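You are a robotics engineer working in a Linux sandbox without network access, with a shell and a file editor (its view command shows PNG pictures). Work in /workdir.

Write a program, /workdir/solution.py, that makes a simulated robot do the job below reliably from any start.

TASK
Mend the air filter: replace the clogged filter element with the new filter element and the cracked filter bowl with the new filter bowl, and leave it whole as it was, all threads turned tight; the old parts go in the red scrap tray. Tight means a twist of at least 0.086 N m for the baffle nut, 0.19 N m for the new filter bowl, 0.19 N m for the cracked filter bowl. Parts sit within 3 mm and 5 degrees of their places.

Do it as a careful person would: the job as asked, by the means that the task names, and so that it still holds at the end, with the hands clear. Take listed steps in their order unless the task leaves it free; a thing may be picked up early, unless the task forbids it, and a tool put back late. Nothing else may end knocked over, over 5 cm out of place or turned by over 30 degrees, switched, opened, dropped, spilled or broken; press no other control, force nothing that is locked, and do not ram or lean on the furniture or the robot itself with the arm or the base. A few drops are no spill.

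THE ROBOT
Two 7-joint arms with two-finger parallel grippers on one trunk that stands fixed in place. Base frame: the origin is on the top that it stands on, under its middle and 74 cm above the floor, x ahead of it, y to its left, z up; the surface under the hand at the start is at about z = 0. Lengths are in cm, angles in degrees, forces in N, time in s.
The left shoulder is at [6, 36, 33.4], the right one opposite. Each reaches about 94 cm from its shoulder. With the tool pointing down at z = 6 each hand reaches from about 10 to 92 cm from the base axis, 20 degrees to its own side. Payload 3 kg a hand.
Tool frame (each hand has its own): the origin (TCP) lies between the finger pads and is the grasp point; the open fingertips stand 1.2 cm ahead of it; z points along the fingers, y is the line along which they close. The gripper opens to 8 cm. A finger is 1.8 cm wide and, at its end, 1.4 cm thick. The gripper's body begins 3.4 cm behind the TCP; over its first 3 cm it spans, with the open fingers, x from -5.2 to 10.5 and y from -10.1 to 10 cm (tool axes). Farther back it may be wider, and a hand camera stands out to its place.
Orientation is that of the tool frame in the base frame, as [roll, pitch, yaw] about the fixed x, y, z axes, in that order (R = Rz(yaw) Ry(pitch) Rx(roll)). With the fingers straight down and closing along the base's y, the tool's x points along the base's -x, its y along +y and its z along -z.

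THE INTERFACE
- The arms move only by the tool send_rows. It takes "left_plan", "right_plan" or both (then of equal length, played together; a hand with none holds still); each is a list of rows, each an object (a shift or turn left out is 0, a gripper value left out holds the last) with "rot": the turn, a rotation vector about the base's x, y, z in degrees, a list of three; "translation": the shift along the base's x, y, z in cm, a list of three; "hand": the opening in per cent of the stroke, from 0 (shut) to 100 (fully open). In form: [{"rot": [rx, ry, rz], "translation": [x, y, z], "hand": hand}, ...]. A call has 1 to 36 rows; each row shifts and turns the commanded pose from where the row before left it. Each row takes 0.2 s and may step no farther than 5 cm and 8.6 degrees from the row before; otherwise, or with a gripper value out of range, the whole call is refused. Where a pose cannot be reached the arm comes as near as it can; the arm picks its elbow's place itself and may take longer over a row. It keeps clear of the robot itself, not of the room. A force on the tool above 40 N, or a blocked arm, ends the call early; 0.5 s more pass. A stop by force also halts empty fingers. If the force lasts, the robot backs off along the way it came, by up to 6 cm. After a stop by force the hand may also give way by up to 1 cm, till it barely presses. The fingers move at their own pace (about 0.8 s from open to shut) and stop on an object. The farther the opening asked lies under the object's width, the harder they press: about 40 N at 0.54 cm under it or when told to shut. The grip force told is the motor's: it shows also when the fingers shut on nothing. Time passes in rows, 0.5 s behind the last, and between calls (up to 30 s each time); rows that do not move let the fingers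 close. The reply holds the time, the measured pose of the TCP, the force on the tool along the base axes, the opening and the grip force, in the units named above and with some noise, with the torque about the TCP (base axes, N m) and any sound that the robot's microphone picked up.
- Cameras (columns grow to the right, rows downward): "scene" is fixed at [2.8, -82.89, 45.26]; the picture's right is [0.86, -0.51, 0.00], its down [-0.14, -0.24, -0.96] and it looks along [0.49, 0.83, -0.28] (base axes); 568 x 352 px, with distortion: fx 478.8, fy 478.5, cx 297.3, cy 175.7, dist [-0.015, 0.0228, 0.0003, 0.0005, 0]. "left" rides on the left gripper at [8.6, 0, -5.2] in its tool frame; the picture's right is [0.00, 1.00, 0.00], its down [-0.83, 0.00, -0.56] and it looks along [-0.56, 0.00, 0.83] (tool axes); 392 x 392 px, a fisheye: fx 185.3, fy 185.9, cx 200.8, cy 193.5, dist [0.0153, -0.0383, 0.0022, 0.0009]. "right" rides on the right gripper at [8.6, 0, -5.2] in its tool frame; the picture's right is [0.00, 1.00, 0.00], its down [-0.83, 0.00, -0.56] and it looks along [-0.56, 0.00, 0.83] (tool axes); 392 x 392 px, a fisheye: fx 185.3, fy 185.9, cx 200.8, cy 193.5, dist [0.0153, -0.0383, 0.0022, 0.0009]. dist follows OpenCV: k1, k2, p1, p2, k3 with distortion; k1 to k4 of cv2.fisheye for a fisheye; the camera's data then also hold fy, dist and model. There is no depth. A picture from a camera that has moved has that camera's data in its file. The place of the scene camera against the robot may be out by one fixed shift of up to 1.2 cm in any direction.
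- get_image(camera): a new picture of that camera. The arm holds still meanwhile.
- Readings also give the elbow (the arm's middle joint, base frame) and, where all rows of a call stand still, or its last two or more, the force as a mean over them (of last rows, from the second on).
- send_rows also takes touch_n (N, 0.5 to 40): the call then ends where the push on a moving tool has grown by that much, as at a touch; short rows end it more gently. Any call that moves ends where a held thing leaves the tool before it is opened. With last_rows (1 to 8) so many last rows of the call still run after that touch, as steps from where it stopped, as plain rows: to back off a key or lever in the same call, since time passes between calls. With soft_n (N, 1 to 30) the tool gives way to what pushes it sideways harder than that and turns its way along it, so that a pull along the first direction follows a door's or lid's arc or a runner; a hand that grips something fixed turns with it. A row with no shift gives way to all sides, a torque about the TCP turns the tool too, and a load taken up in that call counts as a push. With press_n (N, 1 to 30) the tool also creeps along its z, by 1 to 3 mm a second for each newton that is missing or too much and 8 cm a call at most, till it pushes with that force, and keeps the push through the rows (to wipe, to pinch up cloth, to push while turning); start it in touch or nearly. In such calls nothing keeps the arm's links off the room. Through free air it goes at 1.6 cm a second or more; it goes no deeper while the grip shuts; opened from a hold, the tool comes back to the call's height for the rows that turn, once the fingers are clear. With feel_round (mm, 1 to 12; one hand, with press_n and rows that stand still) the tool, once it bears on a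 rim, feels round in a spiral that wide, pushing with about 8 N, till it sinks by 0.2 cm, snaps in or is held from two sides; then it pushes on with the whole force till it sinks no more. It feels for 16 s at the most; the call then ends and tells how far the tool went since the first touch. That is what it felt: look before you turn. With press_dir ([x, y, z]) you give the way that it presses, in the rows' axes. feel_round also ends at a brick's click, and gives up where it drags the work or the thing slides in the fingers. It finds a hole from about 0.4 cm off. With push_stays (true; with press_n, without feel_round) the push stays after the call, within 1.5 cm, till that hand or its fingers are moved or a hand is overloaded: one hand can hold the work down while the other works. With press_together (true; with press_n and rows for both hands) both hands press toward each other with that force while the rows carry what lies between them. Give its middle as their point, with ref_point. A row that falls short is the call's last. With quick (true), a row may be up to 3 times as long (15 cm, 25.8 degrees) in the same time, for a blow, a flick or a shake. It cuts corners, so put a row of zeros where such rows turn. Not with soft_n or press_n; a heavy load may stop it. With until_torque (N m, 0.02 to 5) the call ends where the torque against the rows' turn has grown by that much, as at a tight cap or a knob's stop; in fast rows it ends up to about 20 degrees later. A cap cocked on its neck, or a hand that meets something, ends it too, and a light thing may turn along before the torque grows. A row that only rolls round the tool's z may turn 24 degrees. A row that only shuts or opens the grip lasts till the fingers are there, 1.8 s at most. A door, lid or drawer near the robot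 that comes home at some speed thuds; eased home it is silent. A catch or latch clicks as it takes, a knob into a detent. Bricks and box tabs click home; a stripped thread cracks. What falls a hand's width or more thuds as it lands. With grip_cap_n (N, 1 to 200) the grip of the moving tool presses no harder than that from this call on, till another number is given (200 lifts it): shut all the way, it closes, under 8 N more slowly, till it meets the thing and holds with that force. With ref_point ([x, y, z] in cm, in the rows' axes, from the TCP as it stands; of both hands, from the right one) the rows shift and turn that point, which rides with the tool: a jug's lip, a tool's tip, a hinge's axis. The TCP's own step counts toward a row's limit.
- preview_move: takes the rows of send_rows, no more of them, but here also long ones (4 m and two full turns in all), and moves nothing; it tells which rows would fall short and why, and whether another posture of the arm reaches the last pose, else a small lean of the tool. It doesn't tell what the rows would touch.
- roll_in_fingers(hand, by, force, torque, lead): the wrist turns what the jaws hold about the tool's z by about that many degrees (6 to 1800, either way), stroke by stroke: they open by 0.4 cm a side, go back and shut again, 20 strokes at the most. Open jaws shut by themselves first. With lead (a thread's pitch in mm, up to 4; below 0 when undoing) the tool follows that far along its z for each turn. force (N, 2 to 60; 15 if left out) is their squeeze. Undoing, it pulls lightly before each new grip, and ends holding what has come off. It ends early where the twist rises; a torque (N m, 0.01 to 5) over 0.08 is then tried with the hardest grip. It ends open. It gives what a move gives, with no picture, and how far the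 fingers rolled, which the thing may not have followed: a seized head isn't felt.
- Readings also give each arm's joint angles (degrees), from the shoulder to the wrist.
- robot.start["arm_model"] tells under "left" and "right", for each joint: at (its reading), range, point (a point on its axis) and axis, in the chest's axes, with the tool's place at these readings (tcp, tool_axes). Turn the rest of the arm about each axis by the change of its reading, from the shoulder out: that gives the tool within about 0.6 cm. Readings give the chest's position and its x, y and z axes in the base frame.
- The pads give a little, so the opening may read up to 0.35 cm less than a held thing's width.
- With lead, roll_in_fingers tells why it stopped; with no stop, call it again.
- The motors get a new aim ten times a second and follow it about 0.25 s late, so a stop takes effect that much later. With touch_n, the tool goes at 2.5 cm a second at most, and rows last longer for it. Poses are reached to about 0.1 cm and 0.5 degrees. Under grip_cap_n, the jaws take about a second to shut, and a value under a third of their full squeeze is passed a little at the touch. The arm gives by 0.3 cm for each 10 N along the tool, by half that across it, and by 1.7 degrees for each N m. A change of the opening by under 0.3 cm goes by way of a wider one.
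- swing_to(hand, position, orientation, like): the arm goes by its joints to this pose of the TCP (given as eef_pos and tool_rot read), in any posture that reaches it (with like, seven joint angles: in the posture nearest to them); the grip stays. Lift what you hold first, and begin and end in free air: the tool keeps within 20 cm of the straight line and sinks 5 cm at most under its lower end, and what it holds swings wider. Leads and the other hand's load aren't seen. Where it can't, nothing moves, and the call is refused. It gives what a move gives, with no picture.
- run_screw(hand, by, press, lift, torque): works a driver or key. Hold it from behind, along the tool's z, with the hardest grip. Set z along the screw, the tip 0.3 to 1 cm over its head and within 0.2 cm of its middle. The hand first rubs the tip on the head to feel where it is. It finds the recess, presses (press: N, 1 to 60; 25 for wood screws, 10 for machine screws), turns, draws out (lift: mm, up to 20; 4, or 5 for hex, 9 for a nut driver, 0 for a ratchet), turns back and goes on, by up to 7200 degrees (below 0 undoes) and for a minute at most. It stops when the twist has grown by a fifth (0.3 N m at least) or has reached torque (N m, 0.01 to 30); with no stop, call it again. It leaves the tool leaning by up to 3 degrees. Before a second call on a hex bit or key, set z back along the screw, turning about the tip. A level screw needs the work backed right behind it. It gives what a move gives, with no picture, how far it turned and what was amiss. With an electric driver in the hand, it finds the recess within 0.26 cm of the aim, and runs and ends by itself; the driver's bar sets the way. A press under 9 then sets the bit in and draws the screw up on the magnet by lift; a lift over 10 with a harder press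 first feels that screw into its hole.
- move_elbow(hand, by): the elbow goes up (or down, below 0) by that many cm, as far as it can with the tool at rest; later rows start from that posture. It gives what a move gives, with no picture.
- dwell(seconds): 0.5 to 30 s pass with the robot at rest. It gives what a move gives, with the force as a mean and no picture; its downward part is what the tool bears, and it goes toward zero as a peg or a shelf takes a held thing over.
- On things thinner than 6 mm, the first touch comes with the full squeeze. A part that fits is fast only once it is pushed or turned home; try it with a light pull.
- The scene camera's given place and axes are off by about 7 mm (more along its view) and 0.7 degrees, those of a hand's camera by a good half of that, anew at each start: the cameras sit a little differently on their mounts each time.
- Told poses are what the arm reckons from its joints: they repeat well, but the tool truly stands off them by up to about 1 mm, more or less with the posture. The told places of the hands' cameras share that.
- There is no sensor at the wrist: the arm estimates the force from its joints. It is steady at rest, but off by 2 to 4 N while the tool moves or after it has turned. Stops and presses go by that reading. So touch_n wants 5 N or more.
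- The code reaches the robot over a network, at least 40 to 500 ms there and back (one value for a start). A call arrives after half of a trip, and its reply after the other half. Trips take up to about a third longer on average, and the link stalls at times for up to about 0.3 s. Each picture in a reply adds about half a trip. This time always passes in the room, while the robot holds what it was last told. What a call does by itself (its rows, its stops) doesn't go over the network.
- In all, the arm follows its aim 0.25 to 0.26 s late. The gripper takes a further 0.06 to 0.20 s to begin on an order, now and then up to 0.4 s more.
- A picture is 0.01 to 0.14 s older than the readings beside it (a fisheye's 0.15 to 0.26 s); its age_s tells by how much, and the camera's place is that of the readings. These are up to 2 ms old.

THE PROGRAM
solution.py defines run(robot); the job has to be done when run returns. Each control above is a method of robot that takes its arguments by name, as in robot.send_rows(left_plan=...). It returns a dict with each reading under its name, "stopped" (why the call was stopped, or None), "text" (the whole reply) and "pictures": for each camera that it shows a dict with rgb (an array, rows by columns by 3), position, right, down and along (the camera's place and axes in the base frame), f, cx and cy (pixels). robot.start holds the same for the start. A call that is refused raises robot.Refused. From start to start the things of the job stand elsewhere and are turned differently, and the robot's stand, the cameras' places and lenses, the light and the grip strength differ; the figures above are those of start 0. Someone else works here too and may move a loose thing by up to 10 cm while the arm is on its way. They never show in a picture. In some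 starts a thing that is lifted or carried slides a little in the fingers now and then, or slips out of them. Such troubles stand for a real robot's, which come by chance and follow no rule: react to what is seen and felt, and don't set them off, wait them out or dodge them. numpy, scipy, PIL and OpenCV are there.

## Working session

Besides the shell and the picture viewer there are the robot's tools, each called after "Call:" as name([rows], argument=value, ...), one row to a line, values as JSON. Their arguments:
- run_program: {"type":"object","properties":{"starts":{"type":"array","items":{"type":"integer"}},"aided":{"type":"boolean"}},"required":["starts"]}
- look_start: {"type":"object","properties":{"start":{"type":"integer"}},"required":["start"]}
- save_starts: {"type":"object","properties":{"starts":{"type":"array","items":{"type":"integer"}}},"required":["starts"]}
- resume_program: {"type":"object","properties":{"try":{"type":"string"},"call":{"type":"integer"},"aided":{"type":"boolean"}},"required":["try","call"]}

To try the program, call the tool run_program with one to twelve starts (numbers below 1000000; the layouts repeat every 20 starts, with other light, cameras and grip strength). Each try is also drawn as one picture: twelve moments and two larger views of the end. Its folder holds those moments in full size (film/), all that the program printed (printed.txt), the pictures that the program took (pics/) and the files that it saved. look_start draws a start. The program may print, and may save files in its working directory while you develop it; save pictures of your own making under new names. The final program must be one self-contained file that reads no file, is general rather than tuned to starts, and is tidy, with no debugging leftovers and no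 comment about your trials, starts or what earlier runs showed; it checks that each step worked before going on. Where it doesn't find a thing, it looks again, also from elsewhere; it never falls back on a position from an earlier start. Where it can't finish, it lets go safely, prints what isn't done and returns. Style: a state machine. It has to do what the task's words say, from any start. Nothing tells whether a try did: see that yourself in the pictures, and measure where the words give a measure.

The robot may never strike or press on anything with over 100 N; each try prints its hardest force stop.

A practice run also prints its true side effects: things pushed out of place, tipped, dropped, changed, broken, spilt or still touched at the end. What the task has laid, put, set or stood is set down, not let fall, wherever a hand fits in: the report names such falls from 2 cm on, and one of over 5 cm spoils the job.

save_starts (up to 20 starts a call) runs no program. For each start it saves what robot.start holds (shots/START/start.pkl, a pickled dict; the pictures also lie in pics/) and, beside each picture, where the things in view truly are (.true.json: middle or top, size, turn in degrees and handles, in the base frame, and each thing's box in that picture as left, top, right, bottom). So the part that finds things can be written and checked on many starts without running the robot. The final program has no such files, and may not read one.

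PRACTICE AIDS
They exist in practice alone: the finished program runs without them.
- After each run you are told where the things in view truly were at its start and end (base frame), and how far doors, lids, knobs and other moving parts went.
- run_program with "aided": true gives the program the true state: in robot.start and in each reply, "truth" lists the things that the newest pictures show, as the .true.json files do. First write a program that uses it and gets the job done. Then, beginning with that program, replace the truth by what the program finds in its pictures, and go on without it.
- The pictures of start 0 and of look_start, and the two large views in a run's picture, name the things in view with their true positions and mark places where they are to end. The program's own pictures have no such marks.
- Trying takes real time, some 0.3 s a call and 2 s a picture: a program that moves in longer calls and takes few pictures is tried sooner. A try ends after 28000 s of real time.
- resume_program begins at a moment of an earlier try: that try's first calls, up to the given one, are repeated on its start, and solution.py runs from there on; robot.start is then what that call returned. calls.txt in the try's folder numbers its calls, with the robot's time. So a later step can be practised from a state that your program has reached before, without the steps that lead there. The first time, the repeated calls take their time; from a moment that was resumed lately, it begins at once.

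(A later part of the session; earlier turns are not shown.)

```bash
cd /workdir; cat src/d_arm.py src/d2_see.py
```

```text
# ---------------------------------------------------------------------------- moving

STILL = {}
FULL_OPENING = 8.0
ROLL_TURN, ROLL_SHIFT = 23.0, 0.02   # the most for a row that rolls about the fingers


def fingers(opening):
    return {'hand': float(np.clip(100 * opening / FULL_OPENING, 0, 100))}


def between(start, goal, count):
    return start + np.linspace(0, 1, count + 1)[1:, None] * (goal - start)


class Arm:
    """One arm. It keeps track of the pose that it has been told to take."""

    def __init__(self, robot, side):
        self.robot, self.side = robot, side
        self.sign = 1 if side == 'left' else -1
        self.shoulder = np.array([6.0, 36.0 * self.sign, 33.4])
        self.easy_yaw = -90.0 * self.sign
        self.yaws = self.easy_yaw + np.arange(-135, 136, 15)
        self.reading = robot.start
        self.opening = FULL_OPENING
        self.load = None
        self.aim, self.frame = self.pose, self.orientation

    def read(self, name):
        return self.reading[f'{self.side}_{name}']

    @property
    def position(self):
        return np.array(self.read('eef_pos'), float)

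    @property
    def orientation(self):
        return Rotation.from_euler('xyz', self.read('tool_rot'), degrees=True)

    @property
    def pose(self):
        """The measured pose."""
        axes = self.orientation.as_matrix()
        yaw = np.degrees(np.arctan2(-axes[0, 1], axes[1, 1]))
        yaw = self.easy_yaw + (yaw - self.easy_yaw + 180) % 360 - 180
        return make_pose(self.position, yaw, np.degrees(np.arctan2(-axes[2, 0], -axes[2, 2])))

    def distance(self, points):
        """The level distance of each point from the shoulder."""
        return np.linalg.norm((points - self.shoulder)[:, :2], axis=1)

    def adopt_reading(self):
        """Takes the measured pose as the one aimed at, as the robot does after a stop."""
        self.aim, self.frame = self.pose, self.orientation

    def rows(self, steps, stride, swing):
        """The rows for these steps (poses, or rows given as they are), each with the aim after it."""
        rows, aim, frame = [], self.aim, self.frame
        for step in steps:
            if isinstance(step, dict):
                rows.append((step, aim, frame))
                continue
            shift, turn = np.linalg.norm((step - aim)[:3]), np.hypot(*(step - aim)[3:])
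            count = max(shift / stride, turn / swing)
            if abs(step[4]) + abs(aim[4]) < 0.5:
                count = min(count, max(shift / ROLL_SHIFT, turn / ROLL_TURN))
            for pose in between(aim, step, max(int(np.ceil(count - 0.01)), 1)):
                translation = np.round((pose - aim)[:3], 2)
                rot = np.round((tool_frame(pose) * frame.inv()).as_rotvec(degrees=True), 2)
                aim = make_pose(aim[:3] + translation, *pose[3:])
                frame = Rotation.from_rotvec(rot, degrees=True) * frame
                rows.append(({'translation': translation.tolist(), 'rot': rot.tolist()}, aim, frame))
        return rows

    def reaches(self, path):
        plan = [row for row, _, _ in self.rows(path, stride=100, swing=45)]
        try:
            return 'every row is in reach' in self.robot.preview_move(**{f'{self.side}_plan': plan})
        except self.robot.Refused:
            return False

    def move(self, *steps, stride=4.0, **options):
        """Goes through the steps. Tells whether it came to their end."""
        rows = self.rows(steps, stride, swing=7.5)
        for first in range(0, len(rows), 36):
            batch = rows[first:first + 36]
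            self.reading = self.robot.send_rows(**{f'{self.side}_plan': [row for row, _, _ in batch]}, **options)
            _, aim, frame = batch[-1]
            if self.reading['stopped'] or any('out of reach' in key for key in self.reading):
                straight_down = np.abs((aim - self.aim)[[0, 1, 3, 4]]).max() < 0.02
                if straight_down and 'touch_n' in options and 'changed' in str(self.reading['stopped']):
                    self.aim = at_height(self.aim, self.position[2])
                else:
                    self.adopt_reading()
                return False
            self.aim, self.frame = aim, frame
        return True

    def swing(self, pose, posture):
        """Takes the pose in this posture of the joints."""
        orientation = tool_frame(pose).as_euler('xyz', degrees=True)
        self.reading = self.robot.swing_to(hand=self.side, position=pose[:3].tolist(),
                                           orientation=orientation.tolist(), like=posture)
        self.adopt_reading()

    def trim(self):
        """In free air: corrects the aim by a share of what the measured place is off it."""
        self.aim = self.aim + [*(0.35 * (self.position - self.aim[:3])), 0, 0]

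    def open(self, opening):
        self.opening = opening
        self.move(fingers(opening))

    def shut(self, squeeze):
        """Shuts the fingers and gives the width of what they hold."""
        self.move(fingers(0), STILL, grip_cap_n=squeeze)
        return self.read('width')

    def lower(self, z, gently_from=0.8, touch=8.0):
        """Goes straight down, feeling its way. Tells whether it got there untouched."""
        for goal, stride in ((z + gently_from, 0.5), (z, 0.15)):
            if self.aim[2] > goal + 0.02 and not self.move(at_height(self.aim, goal), stride=stride, touch_n=touch):
                return False
        return True

    def follows_pull(self):
        """Pulls lightly at what the fingers hold; a part on its thread stays where it is."""
        height, force = self.position[2], self.read('force')[2]
        self.move(at_height(self.aim, height + 0.38), STILL)
        return self.position[2] - height > 0.2 and force - self.read('force')[2] < 4.0

    def turn_home(self, shape):
        """Turns the part between the fingers until the twist rises. Tells whether it was tight already."""
        self.reading = self.robot.roll_in_fingers(hand=self.side, by=400, force=shape.squeeze,
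                                                  torque=shape.twist, lead=10 * shape.pitch)
        self.adopt_reading()
        return 'twist' in str(self.reading['stopped']) and abs(self.reading.get('fingers rolled', 0)) < 10


# ---------------------------------------------------------------------------- seeing

CELL = 0.3
TABLE = np.stack(np.meshgrid(np.arange(-12, 78, CELL), np.arange(-54, 66, CELL), [0.0], indexing='ij'), -1)[:, :, 0]
GRIPPER_TINT = np.array([0.25, 0.0])
COARSE_TO_FINE = ((12.0, 0.4), (3.0, 0.1))   # reach of an edge in pixels, first step of the search


def blurred(image, sigma):
    return cv2.GaussianBlur(image.astype(np.float32), (0, 0), sigma)


class Picture:
    """A picture of a hand's camera: the ray and the tint of each pixel."""

    def __init__(self, shot, arm, mount_error):
        self.axes = np.array([shot['right'], shot['down'], shot['along']], float)
        self.told, self.mount_error = np.array(shot['position'], float), mount_error
        self.focal, self.centre = np.array([shot['f'], shot['fy']]), np.array([shot['cx'], shot['cy']])
        self.distortion = np.array(shot['dist'], float)
        size = np.array(shot['rgb'].shape[1::-1])
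        pixels = np.stack(np.meshgrid(*map(np.arange, size)), -1)
        flat = cv2.fisheye.undistortPoints((pixels - self.centre) / self.focal, np.eye(3), self.distortion)
        rays = np.dstack([flat, np.ones(flat.shape[:2])]) @ self.axes
        self.rays = rays / np.linalg.norm(rays, axis=2, keepdims=True)
        lit = np.linalg.norm(pixels - size / 2, axis=2) < size[0] / 2 - 6
        free, on_body = self.past_gripper(arm)
        self.valid = lit & free
        tint = np.log(blurred(shot['rgb'], 0.6) + 6) @ np.array([[1, -0.5], [0, 1], [-1, -0.5]])
        mat = np.median(tint[lit & on_body], 0) - GRIPPER_TINT
        alike = self.valid & (np.abs(tint - mat).max(2) < 0.1)
        self.tint = tint - (np.median(tint[alike], 0) if alike.sum() > 2000 else mat)
        self.known_layers = {}

    @property
    def place(self):
        return self.told + self.mount_error @ self.axes

    def past_gripper(self, arm):
        """The pixels that see past the gripper, and those that lie well on its grey body."""
        frame = arm.orientation.as_matrix()
        start, rays = (self.place - arm.position) @ frame, self.rays @ frame
        free, gap = True, arm.read('width') / 2 - 0.25
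        for x in (0.9, -0.9, 2.4):
            hit = start + rays * ((start[0] - x) / np.maximum(-rays[..., :1], 1e-3))
            free = free & ((hit[..., 2] > 1.9) | (np.abs(hit[..., 1]) < gap) | (x > 1))
        return free & (hit[..., 2] > -3.6), hit[..., 2] < -4.5

    def share(self, tint):
        """How surely each pixel shows the tint, from 0 to 1."""
        (cool, warm), (purple, green) = tint.warmth, tint.greenness
        warmth, greenness = self.tint[..., 0], self.tint[..., 1]
        inside = np.min([warmth - cool, warm - warmth, 2 * (greenness - purple), 2 * (green - greenness)], 0)
        return (np.clip(0.5 + inside / tint.softness, 0, 1) * self.valid).astype(np.float32)

    def layers(self, tint):
        """The share of the tint, and by how much it exceeds that round each pixel, from coarse to fine."""
        if tint not in self.known_layers:
            share = self.share(tint)
            self.known_layers[tint] = np.array([share] + [
                share - blurred(share, sigma) / (blurred(self.valid, sigma) + 1e-6) for sigma, _ in COARSE_TO_FINE])
        return self.known_layers[tint]

    def read_at(self, image, points):
        """What an image of the picture's size holds where these points are seen."""
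        local = (points - self.place) @ self.axes.T
        off_axis = np.hypot(local[..., :1], local[..., 1:2]) + 1e-9
        angle = np.minimum(np.arctan2(off_axis, local[..., 2:]), 1.3)
        bent = angle * np.polyval([*self.distortion[::-1], 1.0], angle ** 2)
        pixels = self.centre + self.focal * local[..., :2] * bent / off_axis
        return cv2.remap(image.astype(np.float32), pixels.astype(np.float32), None, cv2.INTER_LINEAR)

    def plan_view(self, image, *heights):
        """The image as a map of the table: the least that it holds over each cell at these heights."""
        return np.min([self.read_at(image, TABLE + UP * z) for z in heights], 0)

    def blobs(self, skin, *heights):
        """The places on the table over which a spot of the skin's size and tint shows, the plainest first."""
        plan, size = self.plan_view(self.share(skin.tint), *heights), skin.sections[0][0] / CELL
        blobs = blurred(plan, 0.5 * size) - blurred(plan, 1.5 * size)
        peaks = (blobs > 0.2) & (blobs == cv2.dilate(blobs, np.ones((9, 9))))
        return TABLE[peaks][np.argsort(-blobs[peaks])]

    def takes_in(self, shape, foot, axis):
        """Whether nearly all of a part lies in the free part of the picture."""
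        return self.read_at(self.valid, rims(shape, foot, axis)[None]).mean() > 0.9


class Patch:
    """The pixels round the place where a skin is expected, to compare its outline with."""

    def __init__(self, picture, skin, foot, axis):
        self.picture, self.sections = picture, skin.sections
        radius, low, high = skin.sections[0][0], skin.sections[0][1], skin.sections[-1][2]
        toward = foot + axis * (low + high) / 2 - picture.place
        distance = np.linalg.norm(toward)
        reach = (np.hypot(radius, (high - low) / 2) + 1.2) / distance + 0.03
        near = picture.valid & (picture.rays @ toward > distance * np.cos(reach))
        self.rays, (self.share, *self.edges) = picture.rays[near], picture.layers(skin.tint)[:, near]

    def outside(self, foot, axis):
        """By about how many pixels each ray misses the skin; below 0 where it hits."""
        start = self.picture.place - foot
        level = start - axis * (start @ axis)
        climb, along = self.rays @ axis + 1e-9, self.rays @ level
        run = np.maximum(1 - climb ** 2, 1e-9)
        misses = []
        for radius, *heights in self.sections:
            ends = (np.array(heights)[:, None] - start @ axis) / climb
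            way = np.clip(-along / run, ends.min(0), ends.max(0))
            off_axis = np.sqrt(np.maximum(level @ level + 2 * way * along + way ** 2 * run, 0))
            misses.append((off_axis - radius) / (np.abs(way) + 1e-9))
        return np.min(misses, 0) * self.picture.focal[0]

    def score(self, foot, axis, level):
        return -np.tanh(self.outside(foot, axis)) @ self.edges[level]

    def match(self, foot, axis):
        """How much more of the tint there is inside the outline than just round it: 1 at best."""
        outside = self.outside(foot, axis)
        inner, ring = self.share[outside < -0.5], self.share[(outside > 1.5) & (outside < 5)]
        return inner.mean() - ring.mean() if len(inner) > 2 and len(ring) > 2 else 0.0


def fit(patches, stance, start):
    """The numbers for which stance(numbers, patch), a foot and an axis, suits the patches best, and the match."""
    numbers = np.array(start, float)
    for level, (_, step) in enumerate(COARSE_TO_FINE):
        simplex = numbers + np.vstack([0 * numbers, step * np.eye(len(numbers))])
        numbers = minimize(lambda trial: -sum(patch.score(*stance(trial, patch), level) for patch in patches),
                           numbers, method='Nelder-Mead',
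                           options={'initial_simplex': simplex, 'xatol': step / 10, 'fatol': np.inf}).x
    return numbers, np.mean([patch.match(*stance(numbers, patch)) for patch in patches])


def patches_of(pictures, part, foot, axis):
    """A patch for each skin in each picture in which the part itself does not hide it."""
    def angle(picture):
        toward = picture.place - foot - axis * part.shape.height
        return np.degrees(np.arccos(toward @ axis / np.linalg.norm(toward)))

    return [Patch(picture, skin, foot, axis) for picture in pictures for skin in part.skins
            if angle(picture) <= skin.hidden_from]


def fit_part(picture, part, foot, axis, ways):
    """Shifts a part along these directions until it suits the picture. Gives its foot and the match."""
    patches = patches_of([picture], part, foot, axis)
    shift, match = fit(patches, lambda shift, _: (foot + shift @ ways, axis), np.zeros(len(ways)))
    return foot + shift @ ways, match


def fit_resting(pictures, part, point, anchor, lean):
    """Slides and turns a leaning part, from where its axis has the point at the height anchor: match, foot, axis."""
    def stance(numbers, _=None):
        axis = leaning(lean, 15 * sum(numbers[2:]))
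        return point + numbers[:2] @ LEVEL - axis * anchor, axis

    starts = [np.array([0, 0, turn]) for turn in range(0, 24, 2)] if lean % 180 else [np.zeros(2)]
    tries = [(patches_of(pictures, part, *stance(start)), start) for start in starts]
    tries.sort(key=lambda entry: -np.mean([patch.match(*stance(entry[1])) for patch in entry[0]]))
    numbers, match = max((fit(patches, stance, start) for patches, start in tries[:2]), key=lambda result: result[1])
    return match, *stance(numbers)


def match_outline(plan, template, yaws):
    """Slides and turns a template over a map of the table. Gives the best [x, y, yaw] and its score."""
    steps = np.arange(-90, 91) * CELL
    around = np.stack(np.meshgrid(steps, steps, [0.0], indexing='ij'), -1)[:, :, 0]
    scores = []
    for yaw in yaws:
        weights = template(*np.moveaxis(to_local(around, [0, 0, yaw])[..., :2], -1, 0)).astype(np.float32)
        scores.append(cv2.filter2D(plan, -1, weights / np.abs(weights).sum(), borderType=cv2.BORDER_CONSTANT))
    turn, *cell = np.unravel_index(np.argmax(scores), np.shape(scores))
    return np.array([*TABLE[tuple(cell)][:2], yaws[turn]]), np.max(scores)


def tray_template(x, y):
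    outside = np.maximum(np.abs(x) - TRAY_INSIDE[0], np.abs(y) - TRAY_INSIDE[1]) - TRAY_WALL
    return -np.sign(outside) * (np.abs(outside) < 1.5)


def leaflet_template(depth, across):
    """Paper behind the front edge; mat before it and, with more weight, beside its ends."""
    beyond = np.abs(across) - LEAFLET_HALF_WIDTH
    return np.where(depth > 0, -np.sign(beyond) * (1 + 4 * (beyond > -3)), -1) * (np.abs(depth) < 2.5) * (beyond < 3)


LEVEL, PLUMB = np.eye(3)[:2], np.eye(3)[2:]
CONFIRMED, CONVINCING = 0.5, 0.72   # the match of a part where it is expected, and anywhere else


class Eyes:
    """Finds things in the pictures of the hands' cameras and enters them in the room."""

    def __init__(self, robot, room):
        self.robot, self.room = robot, room
        self.mount_errors = {'left': np.zeros(3), 'right': np.zeros(3)}
        self.overviews = []

    def take(self, arm):
        shot = self.robot.get_image(camera=arm.side)['pictures'][arm.side]
        return Picture(shot, arm, self.mount_errors[arm.side])

    def shows(self, picture, part, foot, axis):
        return (picture.takes_in(part.shape, foot, axis)
                and not self.room.hides(picture.place[None], part, foot + axis * part.shape.height / 2)[0])

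    def find(self, pictures, part, z=0.0):
        """The foot of the part wherever it stands at that height, or None."""
        skin, found = part.skins[0], [(CONVINCING, None)]
        _, low, high = skin.sections[0]
        for picture in pictures:
            spots = picture.blobs(skin, z + low + 0.1, z + high - 0.1) + UP * z
            for spot in islice((spot for spot in spots if self.shows(picture, part, spot, UP)), 4):
                rest = spot if z else self.room.resting(spot)
                foot, match = fit_part(picture, part, rest, UP, LEVEL)
                if self.shows(picture, part, foot, UP):
                    found.append((match, foot))
        return max(found, key=lambda entry: entry[0])[1]

    def find_lost(self, pictures, part):
        """Enters the part in that way of resting which suits all of the pictures best. Tells whether one does."""
        room, found = self.room, [(CONVINCING, None, UP)]
        for picture, skin, lean in product(pictures, part.skins, part.shape.leans):
            anchor, axis = np.mean(skin.sections[0][1:]), leaning(lean, 0)
            height = part.shape.posed(np.zeros(3), axis)[2] + axis[2] * anchor
            points = (room.resting(spot) + UP * height for spot in picture.blobs(skin, height))
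            for point in islice((point for point in points if not room.hides(picture.place[None], part, point)[0]), 3):
                match, foot, axis = fit_resting(pictures, part, point, anchor, lean)
                if all(self.shows(view, part, foot, axis) for view in pictures):
                    found.append((match, foot, axis))
        room.put_down(part, *max(found, key=lambda entry: entry[0])[1:])
        return part.place != Place.UNKNOWN

    def find_tray(self, picture):
        """Tells whether the tray stands somewhere else than was known."""
        room = self.room
        plan = picture.plan_view(picture.share(RED) - picture.share(MAT), 0.0, TRAY_RIM)
        tray, score = match_outline(plan, tray_template, np.arange(0.0, 180.0, 3.0))
        if score < 0.62:
            return False
        moved = room.tray is not None and np.linalg.norm((tray - room.tray)[:2]) > 2.0
        if moved:
            tray[2] = room.tray[2] + (tray[2] - room.tray[2] + 90) % 180 - 90
            for part in room.parts:
                if part.place == Place.TRAY:
                    part.foot = from_local(to_local(part.foot, room.tray), tray)
        if moved or room.tray is None or score > 0.8:
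            room.tray = tray
        return moved

    def survey(self, arm):
        """Adds a picture from above to those of the whole table. Tells whether everything has been found."""
        room, pictures = self.room, self.overviews
        pictures.append(self.take(arm))
        mat = np.max([picture.plan_view(picture.share(MAT), 0.0) for picture in pictures], 0)
        seen = np.max([picture.plan_view(picture.valid, 0.0) for picture in pictures], 0)
        room.far_edge = TABLE[(mat > 0.5).sum(1) * CELL > 12, 0, 0].max(initial=0.0)
        leaflet, score = match_outline(seen - 2 * mat, leaflet_template, np.arange(-60.0, 61.0, 2.0))
        room.leaflet = leaflet if score > 0.6 else None
        self.find_tray(pictures[-1])
        if room.filter is None:
            foot = self.find(pictures[-1:], room.old_bowl, BOWL.seat)
            if foot is None:
                return False
            room.set_filter(foot[:2])
        for part in room.parts:
            if part.place == Place.UNKNOWN:
                room.put_down(part, self.find(pictures, part))
        return (len(pictures) > 1 and room.tray is not None and room.leaflet is not None
                and all(part.place != Place.UNKNOWN for part in room.parts))

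    def look(self, arm, wanted=None):
        """Checks the loose things that are in view, and measures the wanted part anew. Tells whether any has moved."""
        room, picture = self.room, self.take(arm)
        moved = self.find_tray(picture)
        for part in room.parts:
            if part.place == Place.TABLE or (part is wanted and part.place == Place.TRAY):
                before = part.foot
                foot, match = fit_part(picture, part, before, part.axis, LEVEL)
                if match < CONFIRMED:
                    if not self.shows(picture, part, before, part.axis):
                        continue
                    foot = self.find([picture], part) if part.upright else None
                elif part is not wanted:
                    continue
                if part is wanted or foot is not None:
                    room.put_down(part, foot, part.axis)
                    moved = moved or foot is None or np.linalg.norm(foot - before) > 1.2
        return moved

    def is_between_fingers(self, arm, part):
        picture = self.take(arm)
        foot, match = fit_part(picture, part, part.foot, part.axis, LEVEL)
        if match > CONFIRMED:
            return np.linalg.norm(foot - part.foot) < 1.0
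        return self.room.hides(picture.place[None], part, part.middle)[0]

    def height_above(self, arm, part, spot):
        """How far the foot of the part is above the spot, or None if it is not there."""
        foot, match = fit_part(self.take(arm), part, spot + 0.2 * UP, UP, PLUMB)
        return foot[2] - spot[2] if match > 0.25 and -0.8 < foot[2] - spot[2] < 2.0 else None

    def height_on_filter(self, arm, part):
        return self.height_above(arm, part, self.room.on_axis(part.shape.seat))

    def find_filter(self, pictures):
        """Measures the filter's axis in close pictures from opposite sides, whose errors cancel."""
        bowl = self.room.old_bowl
        feet, matches = zip(*(fit_part(picture, bowl, bowl.foot, UP, LEVEL) for picture in pictures))
        if min(matches) < CONFIRMED:
            raise Trouble('the old bowl is not where it was seen')
        self.room.set_filter(np.mean(feet, 0)[:2])

    def calibrate(self, arm, pictures):
        """Finds how the camera sits on its mount, from pictures of the old bowl on the felt axis."""
        foot = self.room.old_bowl.foot
        patches = [Patch(picture, AMBER_WALL, foot, UP) for picture in pictures]
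        error, match = fit(patches, lambda error, patch: (foot - error @ patch.picture.axes, UP), np.zeros(3))
        if match > CONFIRMED:
            self.mount_errors[arm.side] += error
```

```bash
cd /workdir; cat src/e_plan.py
```

```text
# ---------------------------------------------------------------------------- planning

HUBS = ((30.0, 0.0), (36.0, -14.0), (28.0, 14.0))
TILTS = (0, -15, 15, 25, -30, -45, -55)
LOWEST_GRASP = 1.7   # at which the fingertips stay off the surface
NEAREST_WRIST, EASY_WRIST, FARTHEST_WRIST = 30.5, 66.0, 77.0   # level distance from the shoulder
ABOVE_LOOSE_PARTS = 11.5   # height of the tool at which the fingers pass over them


@dataclass
class Target:
    """Spots at which a part may be set down."""
    spots: np.ndarray
    costs: np.ndarray
    opening: float   # to which the fingers open there
    to_stand: bool   # whether a fallen part is to be turned up


def hover_over(pose, part):
    """The pose from which the hand comes down on the part, and to which it lifts it."""
    if part.place == Place.FILTER:
        return at_height(pose, part.shape.clear + part.shape.grip)
    return at_height(pose, max(pose[2] + 7.0, ABOVE_LOOSE_PARTS))


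def unlike(ranked):
    """Leaves out the poses that are close to a better one."""
    kept = []
    for cost, pose in ranked:
        if all(np.abs((pose - other) / [2.5, 2.5, 2.5, 20, 10]).max() > 1 for other in kept):
            kept.append(pose)
            yield cost, pose


class Planner:
    """Finds the poses at which a hand fits in, and the ways between them."""

    def __init__(self, room, worker):
        self.room, self.worker = room, worker

    def leg(self, arm, start, goal, opening, load, level):
        """The lowest way across that keeps clear of things, from the level of the higher or of the lower end on."""
        for z in np.arange(level(start[2], goal[2]), 60.0, 2.0):
            ends = at_height(start, z), at_height(goal, z)
            poses = between(*ends, int(np.abs((ends[1] - ends[0]) / [2, 2, 2, 10, 10]).max()) + 1)
            gaps, _ = self.room.clearance(arm, np.vstack([ends[0], poses, goal]), opening, load=load)
            if gaps[:-1].min() > np.clip(min(gaps[0], gaps[-1]) - 0.1, 1.0, 2.0):
                return [pose for pose, last in zip((*ends, goal), (start, *ends)) if np.abs(pose - last).max() > 0.01]
        return None

    def ways(self, arm, start, goal, opening, load):
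        """The straight way, then ways by a point between the arms at which the hand turns."""
        for level, hub in product((max, min), (None, *HUBS)):
            stations = [start, goal]
            if hub is not None:
                turn = between(make_pose([*hub, 0], *start[3:]), make_pose([*hub, 0], *goal[3:]), 12)
                z = next(z for z in np.arange(max(min(start[2], goal[2]), 14.0), 200.0, 2.0) if z > 50 or
                         self.room.clearance(arm, raised(turn, z), opening, load=load)[0].min() > 2.0)
                stations[1:1] = [make_pose([*hub, z], *pose[3:]) for pose in (start, goal)]
            legs = [self.leg(arm, *ends, opening, load, level) for ends in zip(stations, stations[1:])]
            if None not in legs:
                yield sum(legs, [])

    def way_to(self, arm, goal, onward=(), opening=None):
        """A way to the goal that the arm can go, and go on from through the onward poses."""
        for way in self.ways(arm, arm.aim, goal, opening or arm.opening, arm.load):
            if not way + list(onward) or arm.reaches(way + list(onward)):
                return way
        return None

    def ranked(self, arm, poses, opening, but=None, load=None, extra=0.0):
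        """Those of the poses at which the hand fits in, with their costs, the most comfortable first."""
        poses = np.array(poses)
        gaps, off_robot = self.room.clearance(arm, poses, opening, but, load)
        wrists = poses[:, :3] - WRIST_BEHIND * tool_frame(poses).as_matrix()[:, :, 2]
        reach = arm.distance(wrists)
        cost = (np.abs(poses[:, 4]) / 8 + np.abs(poses[:, 3] - arm.easy_yaw) / 90 + extra
                + 2 * np.maximum(2.5 - gaps, 0) + np.maximum(4 - off_robot, 0)
                + np.maximum(NEAREST_WRIST + 2.5 - reach, 0) + np.maximum(reach - EASY_WRIST, 0) / 3)
        least = 0.3 if arm.load else 0.6
        fits = (gaps > least) & (off_robot > -1.5) & (reach > NEAREST_WRIST) & (reach < FARTHEST_WRIST)
        return [(cost[k], poses[k]) for k in np.argsort(cost) if fits[k]]

    def grasps(self, arm, part, tilt):
        """Ranked poses that grip the part; better those from which the camera sees it."""
        poses = np.array([make_pose(part.grasp_point(yaw, tilt), yaw, tilt) for yaw in arm.yaws])
        poses[:, 2] = np.maximum(poses[:, 2], self.room.resting(part.middle)[2] + LOWEST_GRASP)
        askew = np.abs(tool_frame(poses).apply([0, 1, 0]) @ part.axis)
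        usable = askew * part.shape.height < 4.5
        poses, askew = poses[usable], askew[usable]
        cameras = poses[:, :3] + tool_frame(poses).apply(CAMERA)
        rise = (hover_over(poses[0], part) - poses[0])[:3]
        blind = 4.0 * self.room.hides(cameras + rise, part, part.middle) + self.room.hides(cameras, part, part.middle)
        return self.ranked(arm, poses, part.opening, but=part, extra=blind + 10 * askew)

    def viewpoints(self, arm, part):
        """Ranked poses from which the camera has a free view of the part; better the near ones."""
        poses = np.array([make_pose(part.middle - heading(yaw) * back + UP * up, yaw)
                          for yaw, back, up in product(arm.yaws, (-6, 0, 9, 18), (11, 18, 26))])
        cameras = poses[:, :3] + tool_frame(poses).apply(CAMERA)
        costs = np.linalg.norm(cameras - part.middle, axis=1) / 5 + 20 * self.room.hides(cameras, part, part.middle)
        return self.ranked(arm, poses, FULL_OPENING, extra=costs)

    def in_tray(self, _, part):
        shares = np.array(list(product(np.linspace(-1, 1, 5), repeat=2)))
        spots = np.column_stack([shares * (TRAY_INSIDE - part.shape.radius - 1.3), np.full(len(shares), TRAY_FLOOR)])
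        return Target(from_local(spots, self.room.tray), 0.3 * (2 - np.abs(shares).sum(1)), part.width + 1.2, False)

    def on_table(self, arm, part):
        """Spots on open table, best well away from other things, where the worker can turn about the part."""
        room, worker = self.room, self.worker
        spots = np.array(list(product(np.arange(18.0, 55, 2), np.arange(-32.0, 33, 2), [0.0])))
        free = np.minimum(room.gaps(spots, part), room.outside_tray(spots))
        usable = (free > 4.5) & (worker.distance(spots) > 33)
        spots, free = spots[usable], free[usable]
        turns = worker.easy_yaw + np.arange(-90, 91, 30)
        poses = np.array([make_pose(spot + UP * part.shape.grip, yaw) for spot in spots for yaw in turns])
        gaps = np.minimum(room.clearance(worker, poses, part.opening, but=part)[0], 3).reshape(len(spots), -1)
        quarter = np.max([gaps[:, k:k + 4].min(1) for k in range(4)], 0)
        costs = (2 * (3 - quarter) + 0.3 * (3 - np.maximum(gaps.min(1), 0))
                 + 0.3 * np.maximum(8 + part.shape.height / 2 - free, 0) + 0.3 * np.maximum(24 - robot_gap(spots), 0)
                 + np.linalg.norm(spots[:, :2] - room.filter, axis=1) / 30
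                 + np.maximum(arm.distance(spots) - EASY_WRIST + 10, 0) / 5)
        best = np.argsort(costs)[:20]
        return Target(spots[best], costs[best], part.opening, True)

    def set_downs(self, arm, load, target):
        """Ranked poses that set the load down on the target; one that stays lying, best with its top to the worker."""
        tilts = {load.tilt: 0.0}
        if target.to_stand and not load.part.upright:
            tilts = {load.tilt: 30.0, **dict.fromkeys(load.righting_tilts(), 0.0)}
        found = []
        for tilt, extra in tilts.items():
            offsets = np.array([load.pose_over(np.zeros(3), yaw, tilt) for yaw in arm.yaws])
            offsets[:, 2] = np.maximum(offsets[:, 2], LOWEST_GRASP)
            poses = (np.pad(target.spots, ((0, 0), (0, 2)))[:, None] + offsets).reshape(-1, 5)
            top_away = tool_frame(offsets).apply(load.axis) @ heading(self.worker.easy_yaw)
            costs = (target.costs[:, None] + extra + 3 * target.to_stand * top_away).ravel()
            found += islice(unlike(self.ranked(arm, poses, target.opening, load.part, load, costs)), 12)
        return sorted(found, key=lambda end: end[0])

    def carries(self, arm, part, target):
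        """Grasps of the part, each with the poses to set it down at; the best first."""
        found = []
        for tilt in TILTS:
            ends = None
            for cost, grasp in islice(self.grasps(arm, part, tilt), None if part.upright else 5):
                if ends is None or not part.upright:
                    ends = self.set_downs(arm, Load.gripped(part, grasp), target)
                if ends:
                    found.append((cost + ends[0][0], grasp, [end for _, end in ends]))
        return sorted(found, key=lambda carry: carry[0])

    def first_carry(self, arm, part, carries):
        """The first grasp that the arm reaches and can go on from to one of its ends, and the way there."""
        hopeless = set()
        for _, grasp, ends in carries[:60]:
            hover = hover_over(grasp, part)
            way = grasp[4] not in hopeless and self.way_to(arm, hover, [grasp, hover], part.opening)
            if way or way == []:
                load = Load.gripped(part, grasp)
                if not ends or any(arm.reaches(way + [grasp, hover] + rest + [end]) for end in ends
                                   for rest in islice(self.ways(arm, hover, raised(end, 4.0), part.width, load), 2)):
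                    return grasp, way
                hopeless.add(grasp[4])
        return None
```

```bash
cd /workdir; cat src/f_job.py
```

```text
# ---------------------------------------------------------------------------- the job

LOOKOUTS = [make_pose(point, yaw) for *point, yaw in (
    (27, 0, 36, 0), (32, 16, 34, 0), (24, 8, 34, 165), (30, -12, 34, 90), (38, -4, 34, 165),
    (28, 22, 34, 90), (42, 4, 36, 0), (20, 0, 36, 120))]
PLAIN_POSTURE = [0, -30, -6, 80, -4, 130, -8]         # of a parked arm
TUCKED_POSTURE = [54, -38, -24, 78, -21, 136, 19]     # the same with the shoulder's bulge turned away
MOST_TROUBLES = 12


class State(Enum):
    SURVEY = auto()
    FEEL_AXIS = auto()
    NEXT_STEP = auto()
    UNSCREW = auto()
    SCRAP = auto()
    SET_ASIDE = auto()
    FETCH = auto()
    SEAT = auto()
    START_THREAD = auto()
    TIGHTEN = auto()
    SEARCH = auto()
    RECOVER = auto()
    INSPECT = auto()
    GIVE_UP = auto()
    DONE = auto()


class Job:
    """The state machine. Each state is the method of its name and gives the state that follows."""

    def __init__(self, robot):
        self.robot = robot
        self.room = room = Room()
        self.worker, self.helper = Arm(robot, 'right'), Arm(robot, 'left')
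        self.arm = self.worker
        self.eyes = Eyes(robot, room)
        self.planner = Planner(room, self.worker)
        self.stroke = None   # the lowest and the highest yaw of the hand at the filter
        self.troubles = 0
        self.agenda = [(State.SURVEY, room.old_bowl), (State.FEEL_AXIS, room.old_bowl),
                       (State.UNSCREW, room.old_bowl), (State.SET_ASIDE, room.old_bowl),
                       (State.UNSCREW, room.nut), (State.SET_ASIDE, room.nut),
                       (State.SCRAP, room.old_element), (State.SCRAP, room.old_bowl),
                       (State.SEAT, room.new_element),
                       (State.START_THREAD, room.nut), (State.TIGHTEN, room.nut),
                       (State.START_THREAD, room.new_bowl), (State.TIGHTEN, room.new_bowl),
                       (State.INSPECT, room.new_bowl)]

    @property
    def part(self):
        """The part that the present step is about."""
        return self.agenda[0][1]

    def run(self):
        state = State.NEXT_STEP
        while state != State.DONE:
            try:
                state = getattr(self, state.name.lower())()
            except (Trouble, self.robot.Refused) as trouble:
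                print('Trouble:', trouble)
                self.troubles += 1
                state = State.RECOVER if self.troubles <= MOST_TROUBLES else State.GIVE_UP

    # ------------------------------------------------------------------------ going about

    def go(self, way):
        arrived = self.arm.move(*way)
        self.check_held()
        if not arrived:
            raise Trouble('the arm was stopped on its way')
        self.arm.trim()

    def travel(self, goal):
        way = self.planner.way_to(self.arm, goal)
        if way is None:
            raise Trouble('there is no way for the arm')
        self.go(way)

    def lookouts(self):
        """Takes the hand to one place after another from which it overlooks the table."""
        for pose in LOOKOUTS:
            way = self.planner.way_to(self.arm, pose)
            if way is not None:
                self.go(way)
                yield

    def close_views(self, part):
        """Pictures of the part from close by, from two sides if the hand gets there."""
        arm, pictures = self.arm, {}
        arm.open(FULL_OPENING)
        for _, pose in self.planner.viewpoints(arm, part)[:100]:
            if len(pictures) < 2 and all(abs(pose[3] - yaw) >= 75 for yaw in pictures):
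                way = self.planner.way_to(arm, pose)
                if way is not None:
                    self.go(way)
                    pictures[pose[3]] = self.eyes.take(arm)
        return list(pictures.values()) or [self.eyes.take(arm)]

    def park(self, arm):
        """Lifts the hand up and out to its own side."""
        rest = make_pose([30, 42 * arm.sign, 75], 0)
        arm.move(at_height(arm.aim, max(arm.aim[2], 45)), make_pose([38, 40 * arm.sign, 55], 0), rest)
        arm.swing(rest, TUCKED_POSTURE)

    def use(self, arm):
        """Makes this the arm at work; the other one keeps out of its way."""
        if arm is not self.arm:
            self.travel(make_pose([*HUBS[0], 40], 0))
            self.park(self.arm)
            self.arm = arm
            arm.swing(arm.aim, PLAIN_POSTURE)
            self.go([make_pose([38, 40 * arm.sign, 55], 0), make_pose([*HUBS[0], 40], 0)])

    def over_filter(self, shape, foot, yaw):
        """The pose at which the hand holds a part on the filter's axis, its foot at that height."""
        return make_pose(self.room.on_axis(foot + shape.grip), yaw)

    # ------------------------------------------------------------------------ handling

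    def check_held(self):
        arm = self.arm
        if arm.load and arm.read('width') < 0.7 * arm.load.part.shape.width:
            part = arm.load.part
            part.foot, part.place, arm.load = arm.load.placed(arm.pose)[0], Place.UNKNOWN, None
            raise Trouble(f'the {part.name} has left the fingers')

    def let_go(self):
        """Opens the fingers, if they are shut, just enough to free what is between them."""
        if self.arm.read('finger_force') > 2.0:
            self.arm.open(max(self.arm.read('width'), self.part.width) + 1.2)

    def close_on(self, part):
        width = self.arm.shut(part.shape.squeeze)
        empty = width < 0.7 * part.shape.width
        if empty or (part.upright and abs(width - part.width) > 0.3):
            if empty or part.place != Place.FILTER:
                part.place = Place.UNKNOWN
            raise Trouble(f'the fingers missed the {part.name}')

    def approach(self, part, choose):
        """Brings the open fingers round the part, at the grasp that choose() gives with its way."""
        arm = self.arm
        for _ in range(6):
            choice = choose()
            if choice is None:
                return False
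            grasp, way = choice
            arm.opening = part.opening
            self.go([fingers(arm.opening)] + way)
            if part.place != Place.FILTER:
                before = part.foot
                if self.look_at(part):
                    continue
                grasp = grasp + [*(part.foot - before), 0, 0]
                self.go([at_height(grasp, arm.aim[2])])
            if not arm.lower(grasp[2], gently_from=0.0):
                raise Trouble(f'the fingers do not get round the {part.name}')
            if part.place == Place.FILTER or self.eyes.is_between_fingers(arm, part):
                return True
            self.go([hover_over(arm.aim, part)])
            self.look_at(part)
        raise Trouble(f'the {part.name} does not stay where it is')

    def look_at(self, part):
        """Tells whether the part or something near it has moved."""
        moved = self.eyes.look(self.arm, part)
        if part.place == Place.UNKNOWN:
            raise Trouble(f'the {part.name} is not where it was')
        return moved

    def lift(self, part):
        """Lifts the part that the fingers are shut on."""
        arm = self.arm
        hover = hover_over(arm.aim, part)
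        arm.load, arm.opening = Load.gripped(part, arm.pose), part.width
        part.place = Place.HAND
        arm.move(raised(arm.aim, 1.0), stride=0.4)
        self.check_held()
        self.go([hover])

    def pick_for(self, part, where):
        """Picks the part up, with either arm, in such a way that it can be brought to the target that where() gives."""
        def carries(arm):
            return self.planner.carries(arm, part, where(arm, part))

        costs = {arm: min((cost + extra for cost, _, _ in carries(arm)), default=np.inf)
                 for arm, extra in ((self.worker, 0.0), (self.helper, 8.0))}
        for arm in sorted(costs, key=costs.get):
            if np.isfinite(costs[arm]):
                self.use(arm)
                if self.approach(part, lambda: self.planner.first_carry(arm, part, carries(arm))):
                    self.close_on(part)
                    self.lift(part)
                    return True
        return False

    def put(self, where):
        """Sets the held part down on the target that where() gives, if the arm reaches it."""
        arm, part = self.arm, self.arm.load.part
        upright = part.upright
        for _ in range(5):
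            target = where(arm, part)
            ends = [end for _, end in self.planner.set_downs(arm, arm.load, target)]
            choices = ((end, self.planner.way_to(arm, raised(end, 4.0), [end, raised(end, 9.0)])) for end in ends)
            end, way = next((choice for choice in choices if choice[1] is not None), (None, None))
            if end is None:
                return False
            self.go(way)
            if self.eyes.look(arm):
                continue
            arm.lower(end[2] - 0.15, gently_from=1.3)
            self.check_held()
            spot = self.room.resting(arm.load.placed(arm.pose)[0])
            if upright and arm.aim[2] > end[2] + 1.2:
                height = self.eyes.height_above(arm, part, spot)
                if height is None or height > 0.9:
                    raise Trouble(f'something is in the way of the {part.name}')
            self.room.put_down(part, spot)
            arm.load = None
            arm.open(target.opening)
            self.go([hover_over(arm.aim, part)])
            if upright:
                self.look_at(part)
            else:
                part.place = Place.UNKNOWN
            return True
        raise Trouble(f'the {part.name} cannot be set down')

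    def move_to_open_table(self, part):
        """Stands the part where the worker gets at it from above."""
        if not self.arm.load and not self.pick_for(part, self.planner.on_table):
            raise Trouble(f'the {part.name} is out of reach')
        if not self.put(self.planner.on_table):
            raise Trouble(f'there is no room for the {part.name}')

    def lower_onto_filter(self, part, foot, yaw):
        """Lowers the held part along the filter's axis until its foot is at that height or touches."""
        arm = self.arm
        self.travel(arm.load.pose_over(self.room.on_axis(part.shape.clear + 1.0), yaw))
        self.go([arm.load.pose_over(self.room.on_axis(part.shape.clear + 0.5), yaw)])
        goal = arm.load.pose_over(self.room.on_axis(foot), yaw)
        arm.lower(goal[2], gently_from=1.2)
        self.check_held()
        if arm.aim[2] > goal[2] + 1.2:
            self.agenda.insert(0, (State.SET_ASIDE, part))
            raise Trouble(f'the {part.name} does not go onto the filter')

    def surround(self, part, yaw):
        """Brings the worker's open fingers round a part that is on the filter."""
        self.use(self.worker)
        pose = self.over_filter(part.shape, part.shape.seat, yaw)
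        self.arm.open(part.shape.width + 1.2)
        if np.abs(self.arm.aim - pose)[:3].max() > 1.5:
            self.travel(hover_over(pose, part))
            if not self.arm.lower(pose[2]):
                raise Trouble(f'the fingers do not get round the {part.name}')

    def turn_by_stroke(self, part, start, end, foot, rise, squeeze):
        """Takes a new grip at one yaw and turns the part to the other, following its thread."""
        arm, shape = self.arm, part.shape
        arm.move(fingers(shape.width + 1.2), self.over_filter(shape, foot, arm.aim[3]),
                 self.over_filter(shape, foot, start), fingers(0),
                 self.over_filter(shape, foot + rise, end), grip_cap_n=squeeze)
        if abs(arm.read('width') - shape.width) > 0.3:
            raise Trouble(f'the fingers missed the {part.name}')

    # ------------------------------------------------------------------------ states

    def next_step(self):
        if not self.agenda:
            return State.DONE
        if self.troubles > MOST_TROUBLES:
            return State.GIVE_UP
        return State.SEARCH if self.part.place == Place.UNKNOWN else self.agenda[0][0]

    def step_done(self):
        self.agenda.pop(0)
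        return State.NEXT_STEP

    def survey(self):
        if not self.eyes.overviews:
            self.park(self.helper)
            self.go([at_height(self.arm.aim, max(self.arm.aim[2], 38)), at_height(LOOKOUTS[0], 38)])
        for _ in self.lookouts():
            if self.eyes.survey(self.arm):
                return self.step_done()
        print('Not everything was found on the table.')
        return State.GIVE_UP

    def feel_axis(self):
        """Chooses the stroke of the wrist, and finds the axis by gripping the old bowl from two sides."""
        arm, room, bowl = self.arm, self.room, self.room.old_bowl
        for span, shift in product((180, 135, 90), (0, 45, -45, 75, -75)):
            low, high = arm.easy_yaw + shift - span / 2, arm.easy_yaw + shift + span / 2
            below = [self.over_filter(ELEMENT, ELEMENT.seat, yaw) for yaw in np.linspace(low, high, 13)]
            above = [self.over_filter(BOWL, BOWL.clear, yaw) for yaw in (high, low)]
            if room.clearance(arm, below, bowl.opening, but=bowl)[0].min() > 0.8:
                way = self.planner.way_to(arm, above[0], [above[1], below[0], below[-1]])
                if way is not None:
                    break
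        else:
            raise Trouble('the hand cannot turn about the filter')
        self.stroke = low, high
        self.go([fingers(FULL_OPENING)] + way)
        pictures = [self.eyes.take(arm)]
        self.go([self.over_filter(BOWL, BOWL.clear, low)])
        pictures.append(self.eyes.take(arm))
        self.eyes.find_filter(pictures)
        self.go([self.over_filter(BOWL, BOWL.clear, low + 90)])
        if not arm.lower(BOWL.seat + BOWL.grip, gently_from=0.0):
            raise Trouble('the fingers do not get round the old bowl')
        for yaw, opening in ((low + 90, 7.0), (low, 7.0), (low + 90, 6.0), (low, 6.0)):
            arm.move(fingers(opening), self.over_filter(BOWL, BOWL.seat, arm.aim[3]),
                     self.over_filter(BOWL, BOWL.seat, yaw))
            self.close_on(bowl)
            closing = heading(yaw + 90)[:2]
            room.set_filter(room.filter + closing * (closing @ (arm.position[:2] - room.filter)))
        arm.open(bowl.opening)
        self.eyes.calibrate(arm, pictures + [self.eyes.take(arm)])
        return self.step_done()

    def unscrew(self):
        """Turns the part by strokes of the wrist until it follows a light pull, and lifts it off."""
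        arm, part, shape = self.worker, self.part, self.part.shape
        low, high = self.stroke
        lead = shape.pitch * (high - low) / 360
        self.surround(part, low)
        for count in range(int(1.6 * shape.thread / lead) + 1):
            foot = shape.seat + min(count * lead, shape.thread)
            self.turn_by_stroke(part, low, high, foot, lead, squeeze=30 if count else 36)
            if (count + 1) * lead > 0.65 * shape.thread and arm.follows_pull():
                part.foot = self.room.on_axis(arm.position[2] - shape.grip)
                self.step_done()
                self.lift(part)
                return State.NEXT_STEP
        raise Trouble(f'the {part.name} does not come off')

    def scrap(self):
        part = self.part
        if part.place == Place.TRAY:
            return self.step_done()
        if not ((self.arm.load or self.pick_for(part, self.planner.in_tray))
                and self.put(self.planner.in_tray)):
            self.troubles += 1
            self.move_to_open_table(part)
        return State.NEXT_STEP

    def set_aside(self):
        if self.part.place in (Place.HAND, Place.FILTER):
            self.move_to_open_table(self.part)
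        return self.step_done()

    def fetch(self):
        """Takes the part from straight above, after squeezing it from a second side if there is room."""
        arm, part = self.worker, self.part

        def grasps():
            return [(cost, grasp, None) for cost, grasp in self.planner.grasps(arm, part, 0)]

        ready = part.upright and grasps()
        if ready:
            self.use(arm)
        if not ready or not self.approach(part, lambda: self.planner.first_carry(arm, part, grasps())):
            self.troubles += 1
            self.move_to_open_table(part)
            return State.NEXT_STEP
        self.close_on(part)
        yaws = [grasp[3] for _, grasp, _ in grasps()]
        for turn in sorted((90, -90), key=lambda turn: abs(arm.aim[3] + turn - arm.easy_yaw)):
            second = arm.aim + [0, 0, 0, turn, 0]
            if (all(np.isclose(yaws, arm.aim[3] + turn * k / 6, atol=2).any() for k in range(7))
                    and arm.reaches([second, hover_over(second, part)])):
                arm.move(fingers(part.opening), second)
                self.close_on(part)
                part.foot = np.array([*arm.position[:2], part.foot[2]])
                break
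        self.lift(part)
        return State.NEXT_STEP

    def seat(self):
        """Sets the element on the filter and centres it from two sides, so that it sinks into its seat."""
        arm, part, shape = self.worker, self.part, self.part.shape
        low, high = self.stroke
        if part.place == Place.FILTER:
            self.surround(part, high)
        elif not arm.load:
            return State.FETCH
        else:
            self.lower_onto_filter(part, shape.seat - 0.05, np.clip(arm.aim[3], low + 90, high))
            arm.load, part.place, part.foot = None, Place.FILTER, self.room.on_axis(shape.seat)
        for yaw in (arm.aim[3] - 90, arm.aim[3]):
            arm.move(fingers(shape.width + 1.2), self.over_filter(shape, shape.seat, arm.aim[3]),
                     self.over_filter(shape, shape.seat, yaw))
            self.close_on(part)
        arm.open(part.opening)
        self.go([hover_over(arm.aim, part)])
        height = self.eyes.height_on_filter(arm, part)
        if height is not None and height > 0.6:
            raise Trouble(f'the {part.name} has not sunk into its seat')
        return self.step_done()

    def start_thread(self):
        """Sets the part on its thread and screws it most of the way down."""
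        arm, part, shape = self.worker, self.part, self.part.shape
        if not arm.load:
            return State.FETCH
        low, high = self.stroke
        lead, entry = shape.pitch * (high - low) / 360, shape.seat + shape.thread
        self.lower_onto_filter(part, entry - 0.15, high)
        start = arm.load.pose_over(self.room.on_axis(entry - 0.12), high)
        extra = max(arm.position[2] - start[2] - 0.3, 0.0)
        turn = [arm.load.pose_over(self.room.on_axis(entry - 0.12 + extra - lead * share), high + (low - high) * share)
                for share in np.linspace(0, 1, round((high - low) / 22.5) + 1)]
        arm.move(*turn)
        self.check_held()
        if arm.follows_pull():
            self.agenda.insert(0, (State.SET_ASIDE, part))
            raise Trouble(f'the {part.name} has not taken its thread')
        arm.move(raised(turn[-1], 0.12))
        arm.load, part.place, part.foot = None, Place.FILTER, self.room.on_axis(shape.seat)
        self.step_done()
        for count in range(1, int((shape.thread / shape.pitch - 0.4) * 360 / (high - low))):
            self.turn_by_stroke(part, high, low, entry - count * lead, -lead, shape.squeeze)
        return State.NEXT_STEP

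    def tighten(self):
        """Turns the part until a further try does not move it; takes it off again if it is not home by then."""
        arm, room, part, shape = self.worker, self.room, self.part, self.part.shape
        yaw = sum(self.stroke) / 2
        self.surround(part, yaw)
        for _ in range(9):
            arm.move(self.over_filter(shape, shape.seat + 0.04, yaw))
            if arm.turn_home(shape):
                break
        else:
            raise Trouble(f'the {part.name} does not get tight')
        arm.open(part.opening)
        self.go([self.over_filter(shape, shape.seat, yaw)])
        height = self.eyes.height_on_filter(arm, part)
        self.go([hover_over(arm.aim, part)])
        if height is None or height > 0.33:
            under = [(State.SEAT, room.new_element)] if part is room.nut else []
            self.agenda[:0] = [(State.UNSCREW, part), (State.SET_ASIDE, part), *under, (State.START_THREAD, part)]
            raise Trouble(f'the {part.name} is tight but not home')
        return self.step_done()

    def inspect(self):
        """Takes the hand clear and makes sure that no old part stands outside the tray."""
        room = self.room
        self.travel(LOOKOUTS[0])
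        picture = self.eyes.take(self.arm)
        for part in (room.old_element, room.old_bowl):
            foot = self.eyes.find([picture], part)
            if foot is not None and room.outside_tray(foot) > 2.0:
                room.put_down(part, foot)
                self.agenda.insert(0, (State.SCRAP, part))
                raise Trouble(f'the {part.name} is not in the tray')
        print('The filter is mended.')
        return self.step_done()

    def search(self):
        """Looks for a part that is lost: on the table, from where the hand is and from all round, then on the filter."""
        arm, room, eyes, part = self.worker, self.room, self.eyes, self.part
        self.use(arm)
        for _ in chain([None], self.lookouts()):
            if eyes.find_lost([eyes.take(arm)], part) and eyes.find_lost(self.close_views(part), part):
                return State.NEXT_STEP
        self.travel(self.over_filter(part.shape, part.shape.clear + 1.0, sum(self.stroke) / 2))
        height = eyes.height_on_filter(arm, part)
        if height is None:
            print(f'The {part.name} is not to be seen.')
            return State.GIVE_UP
        part.place, part.foot, part.axis = Place.FILTER, room.on_axis(part.shape.seat + height), UP
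        return State.NEXT_STEP

    def recover(self):
        """Gets the hand clear, with what it still holds; the step is then taken up anew."""
        arm = self.arm
        self.check_held()
        if not arm.load:
            self.let_go()
        near_filter = self.room.filter is not None and np.linalg.norm(arm.aim[:2] - self.room.filter) < 6
        arm.move(at_height(arm.aim, max(arm.aim[2], 23.0 if near_filter else 13.0)), stride=2.0)
        self.check_held()
        if self.stroke:
            self.eyes.look(arm)
        return State.NEXT_STEP

    def give_up(self):
        """Sets down what the hand holds, lifts it clear and says what is left to do."""
        arm = self.arm
        with suppress(Trouble, self.robot.Refused):
            if arm.load:
                self.put(self.planner.on_table)
        with suppress(self.robot.Refused):
            if not arm.load:
                self.let_go()
            arm.move(at_height(arm.aim, max(arm.aim[2], 30.0)), stride=2.0)
        for state, part in self.agenda:
            print(f"Not done: {state.name.lower().replace('_', ' ')} ({part.name})")
        return State.DONE


def run(robot):
    Job(robot).run()
```

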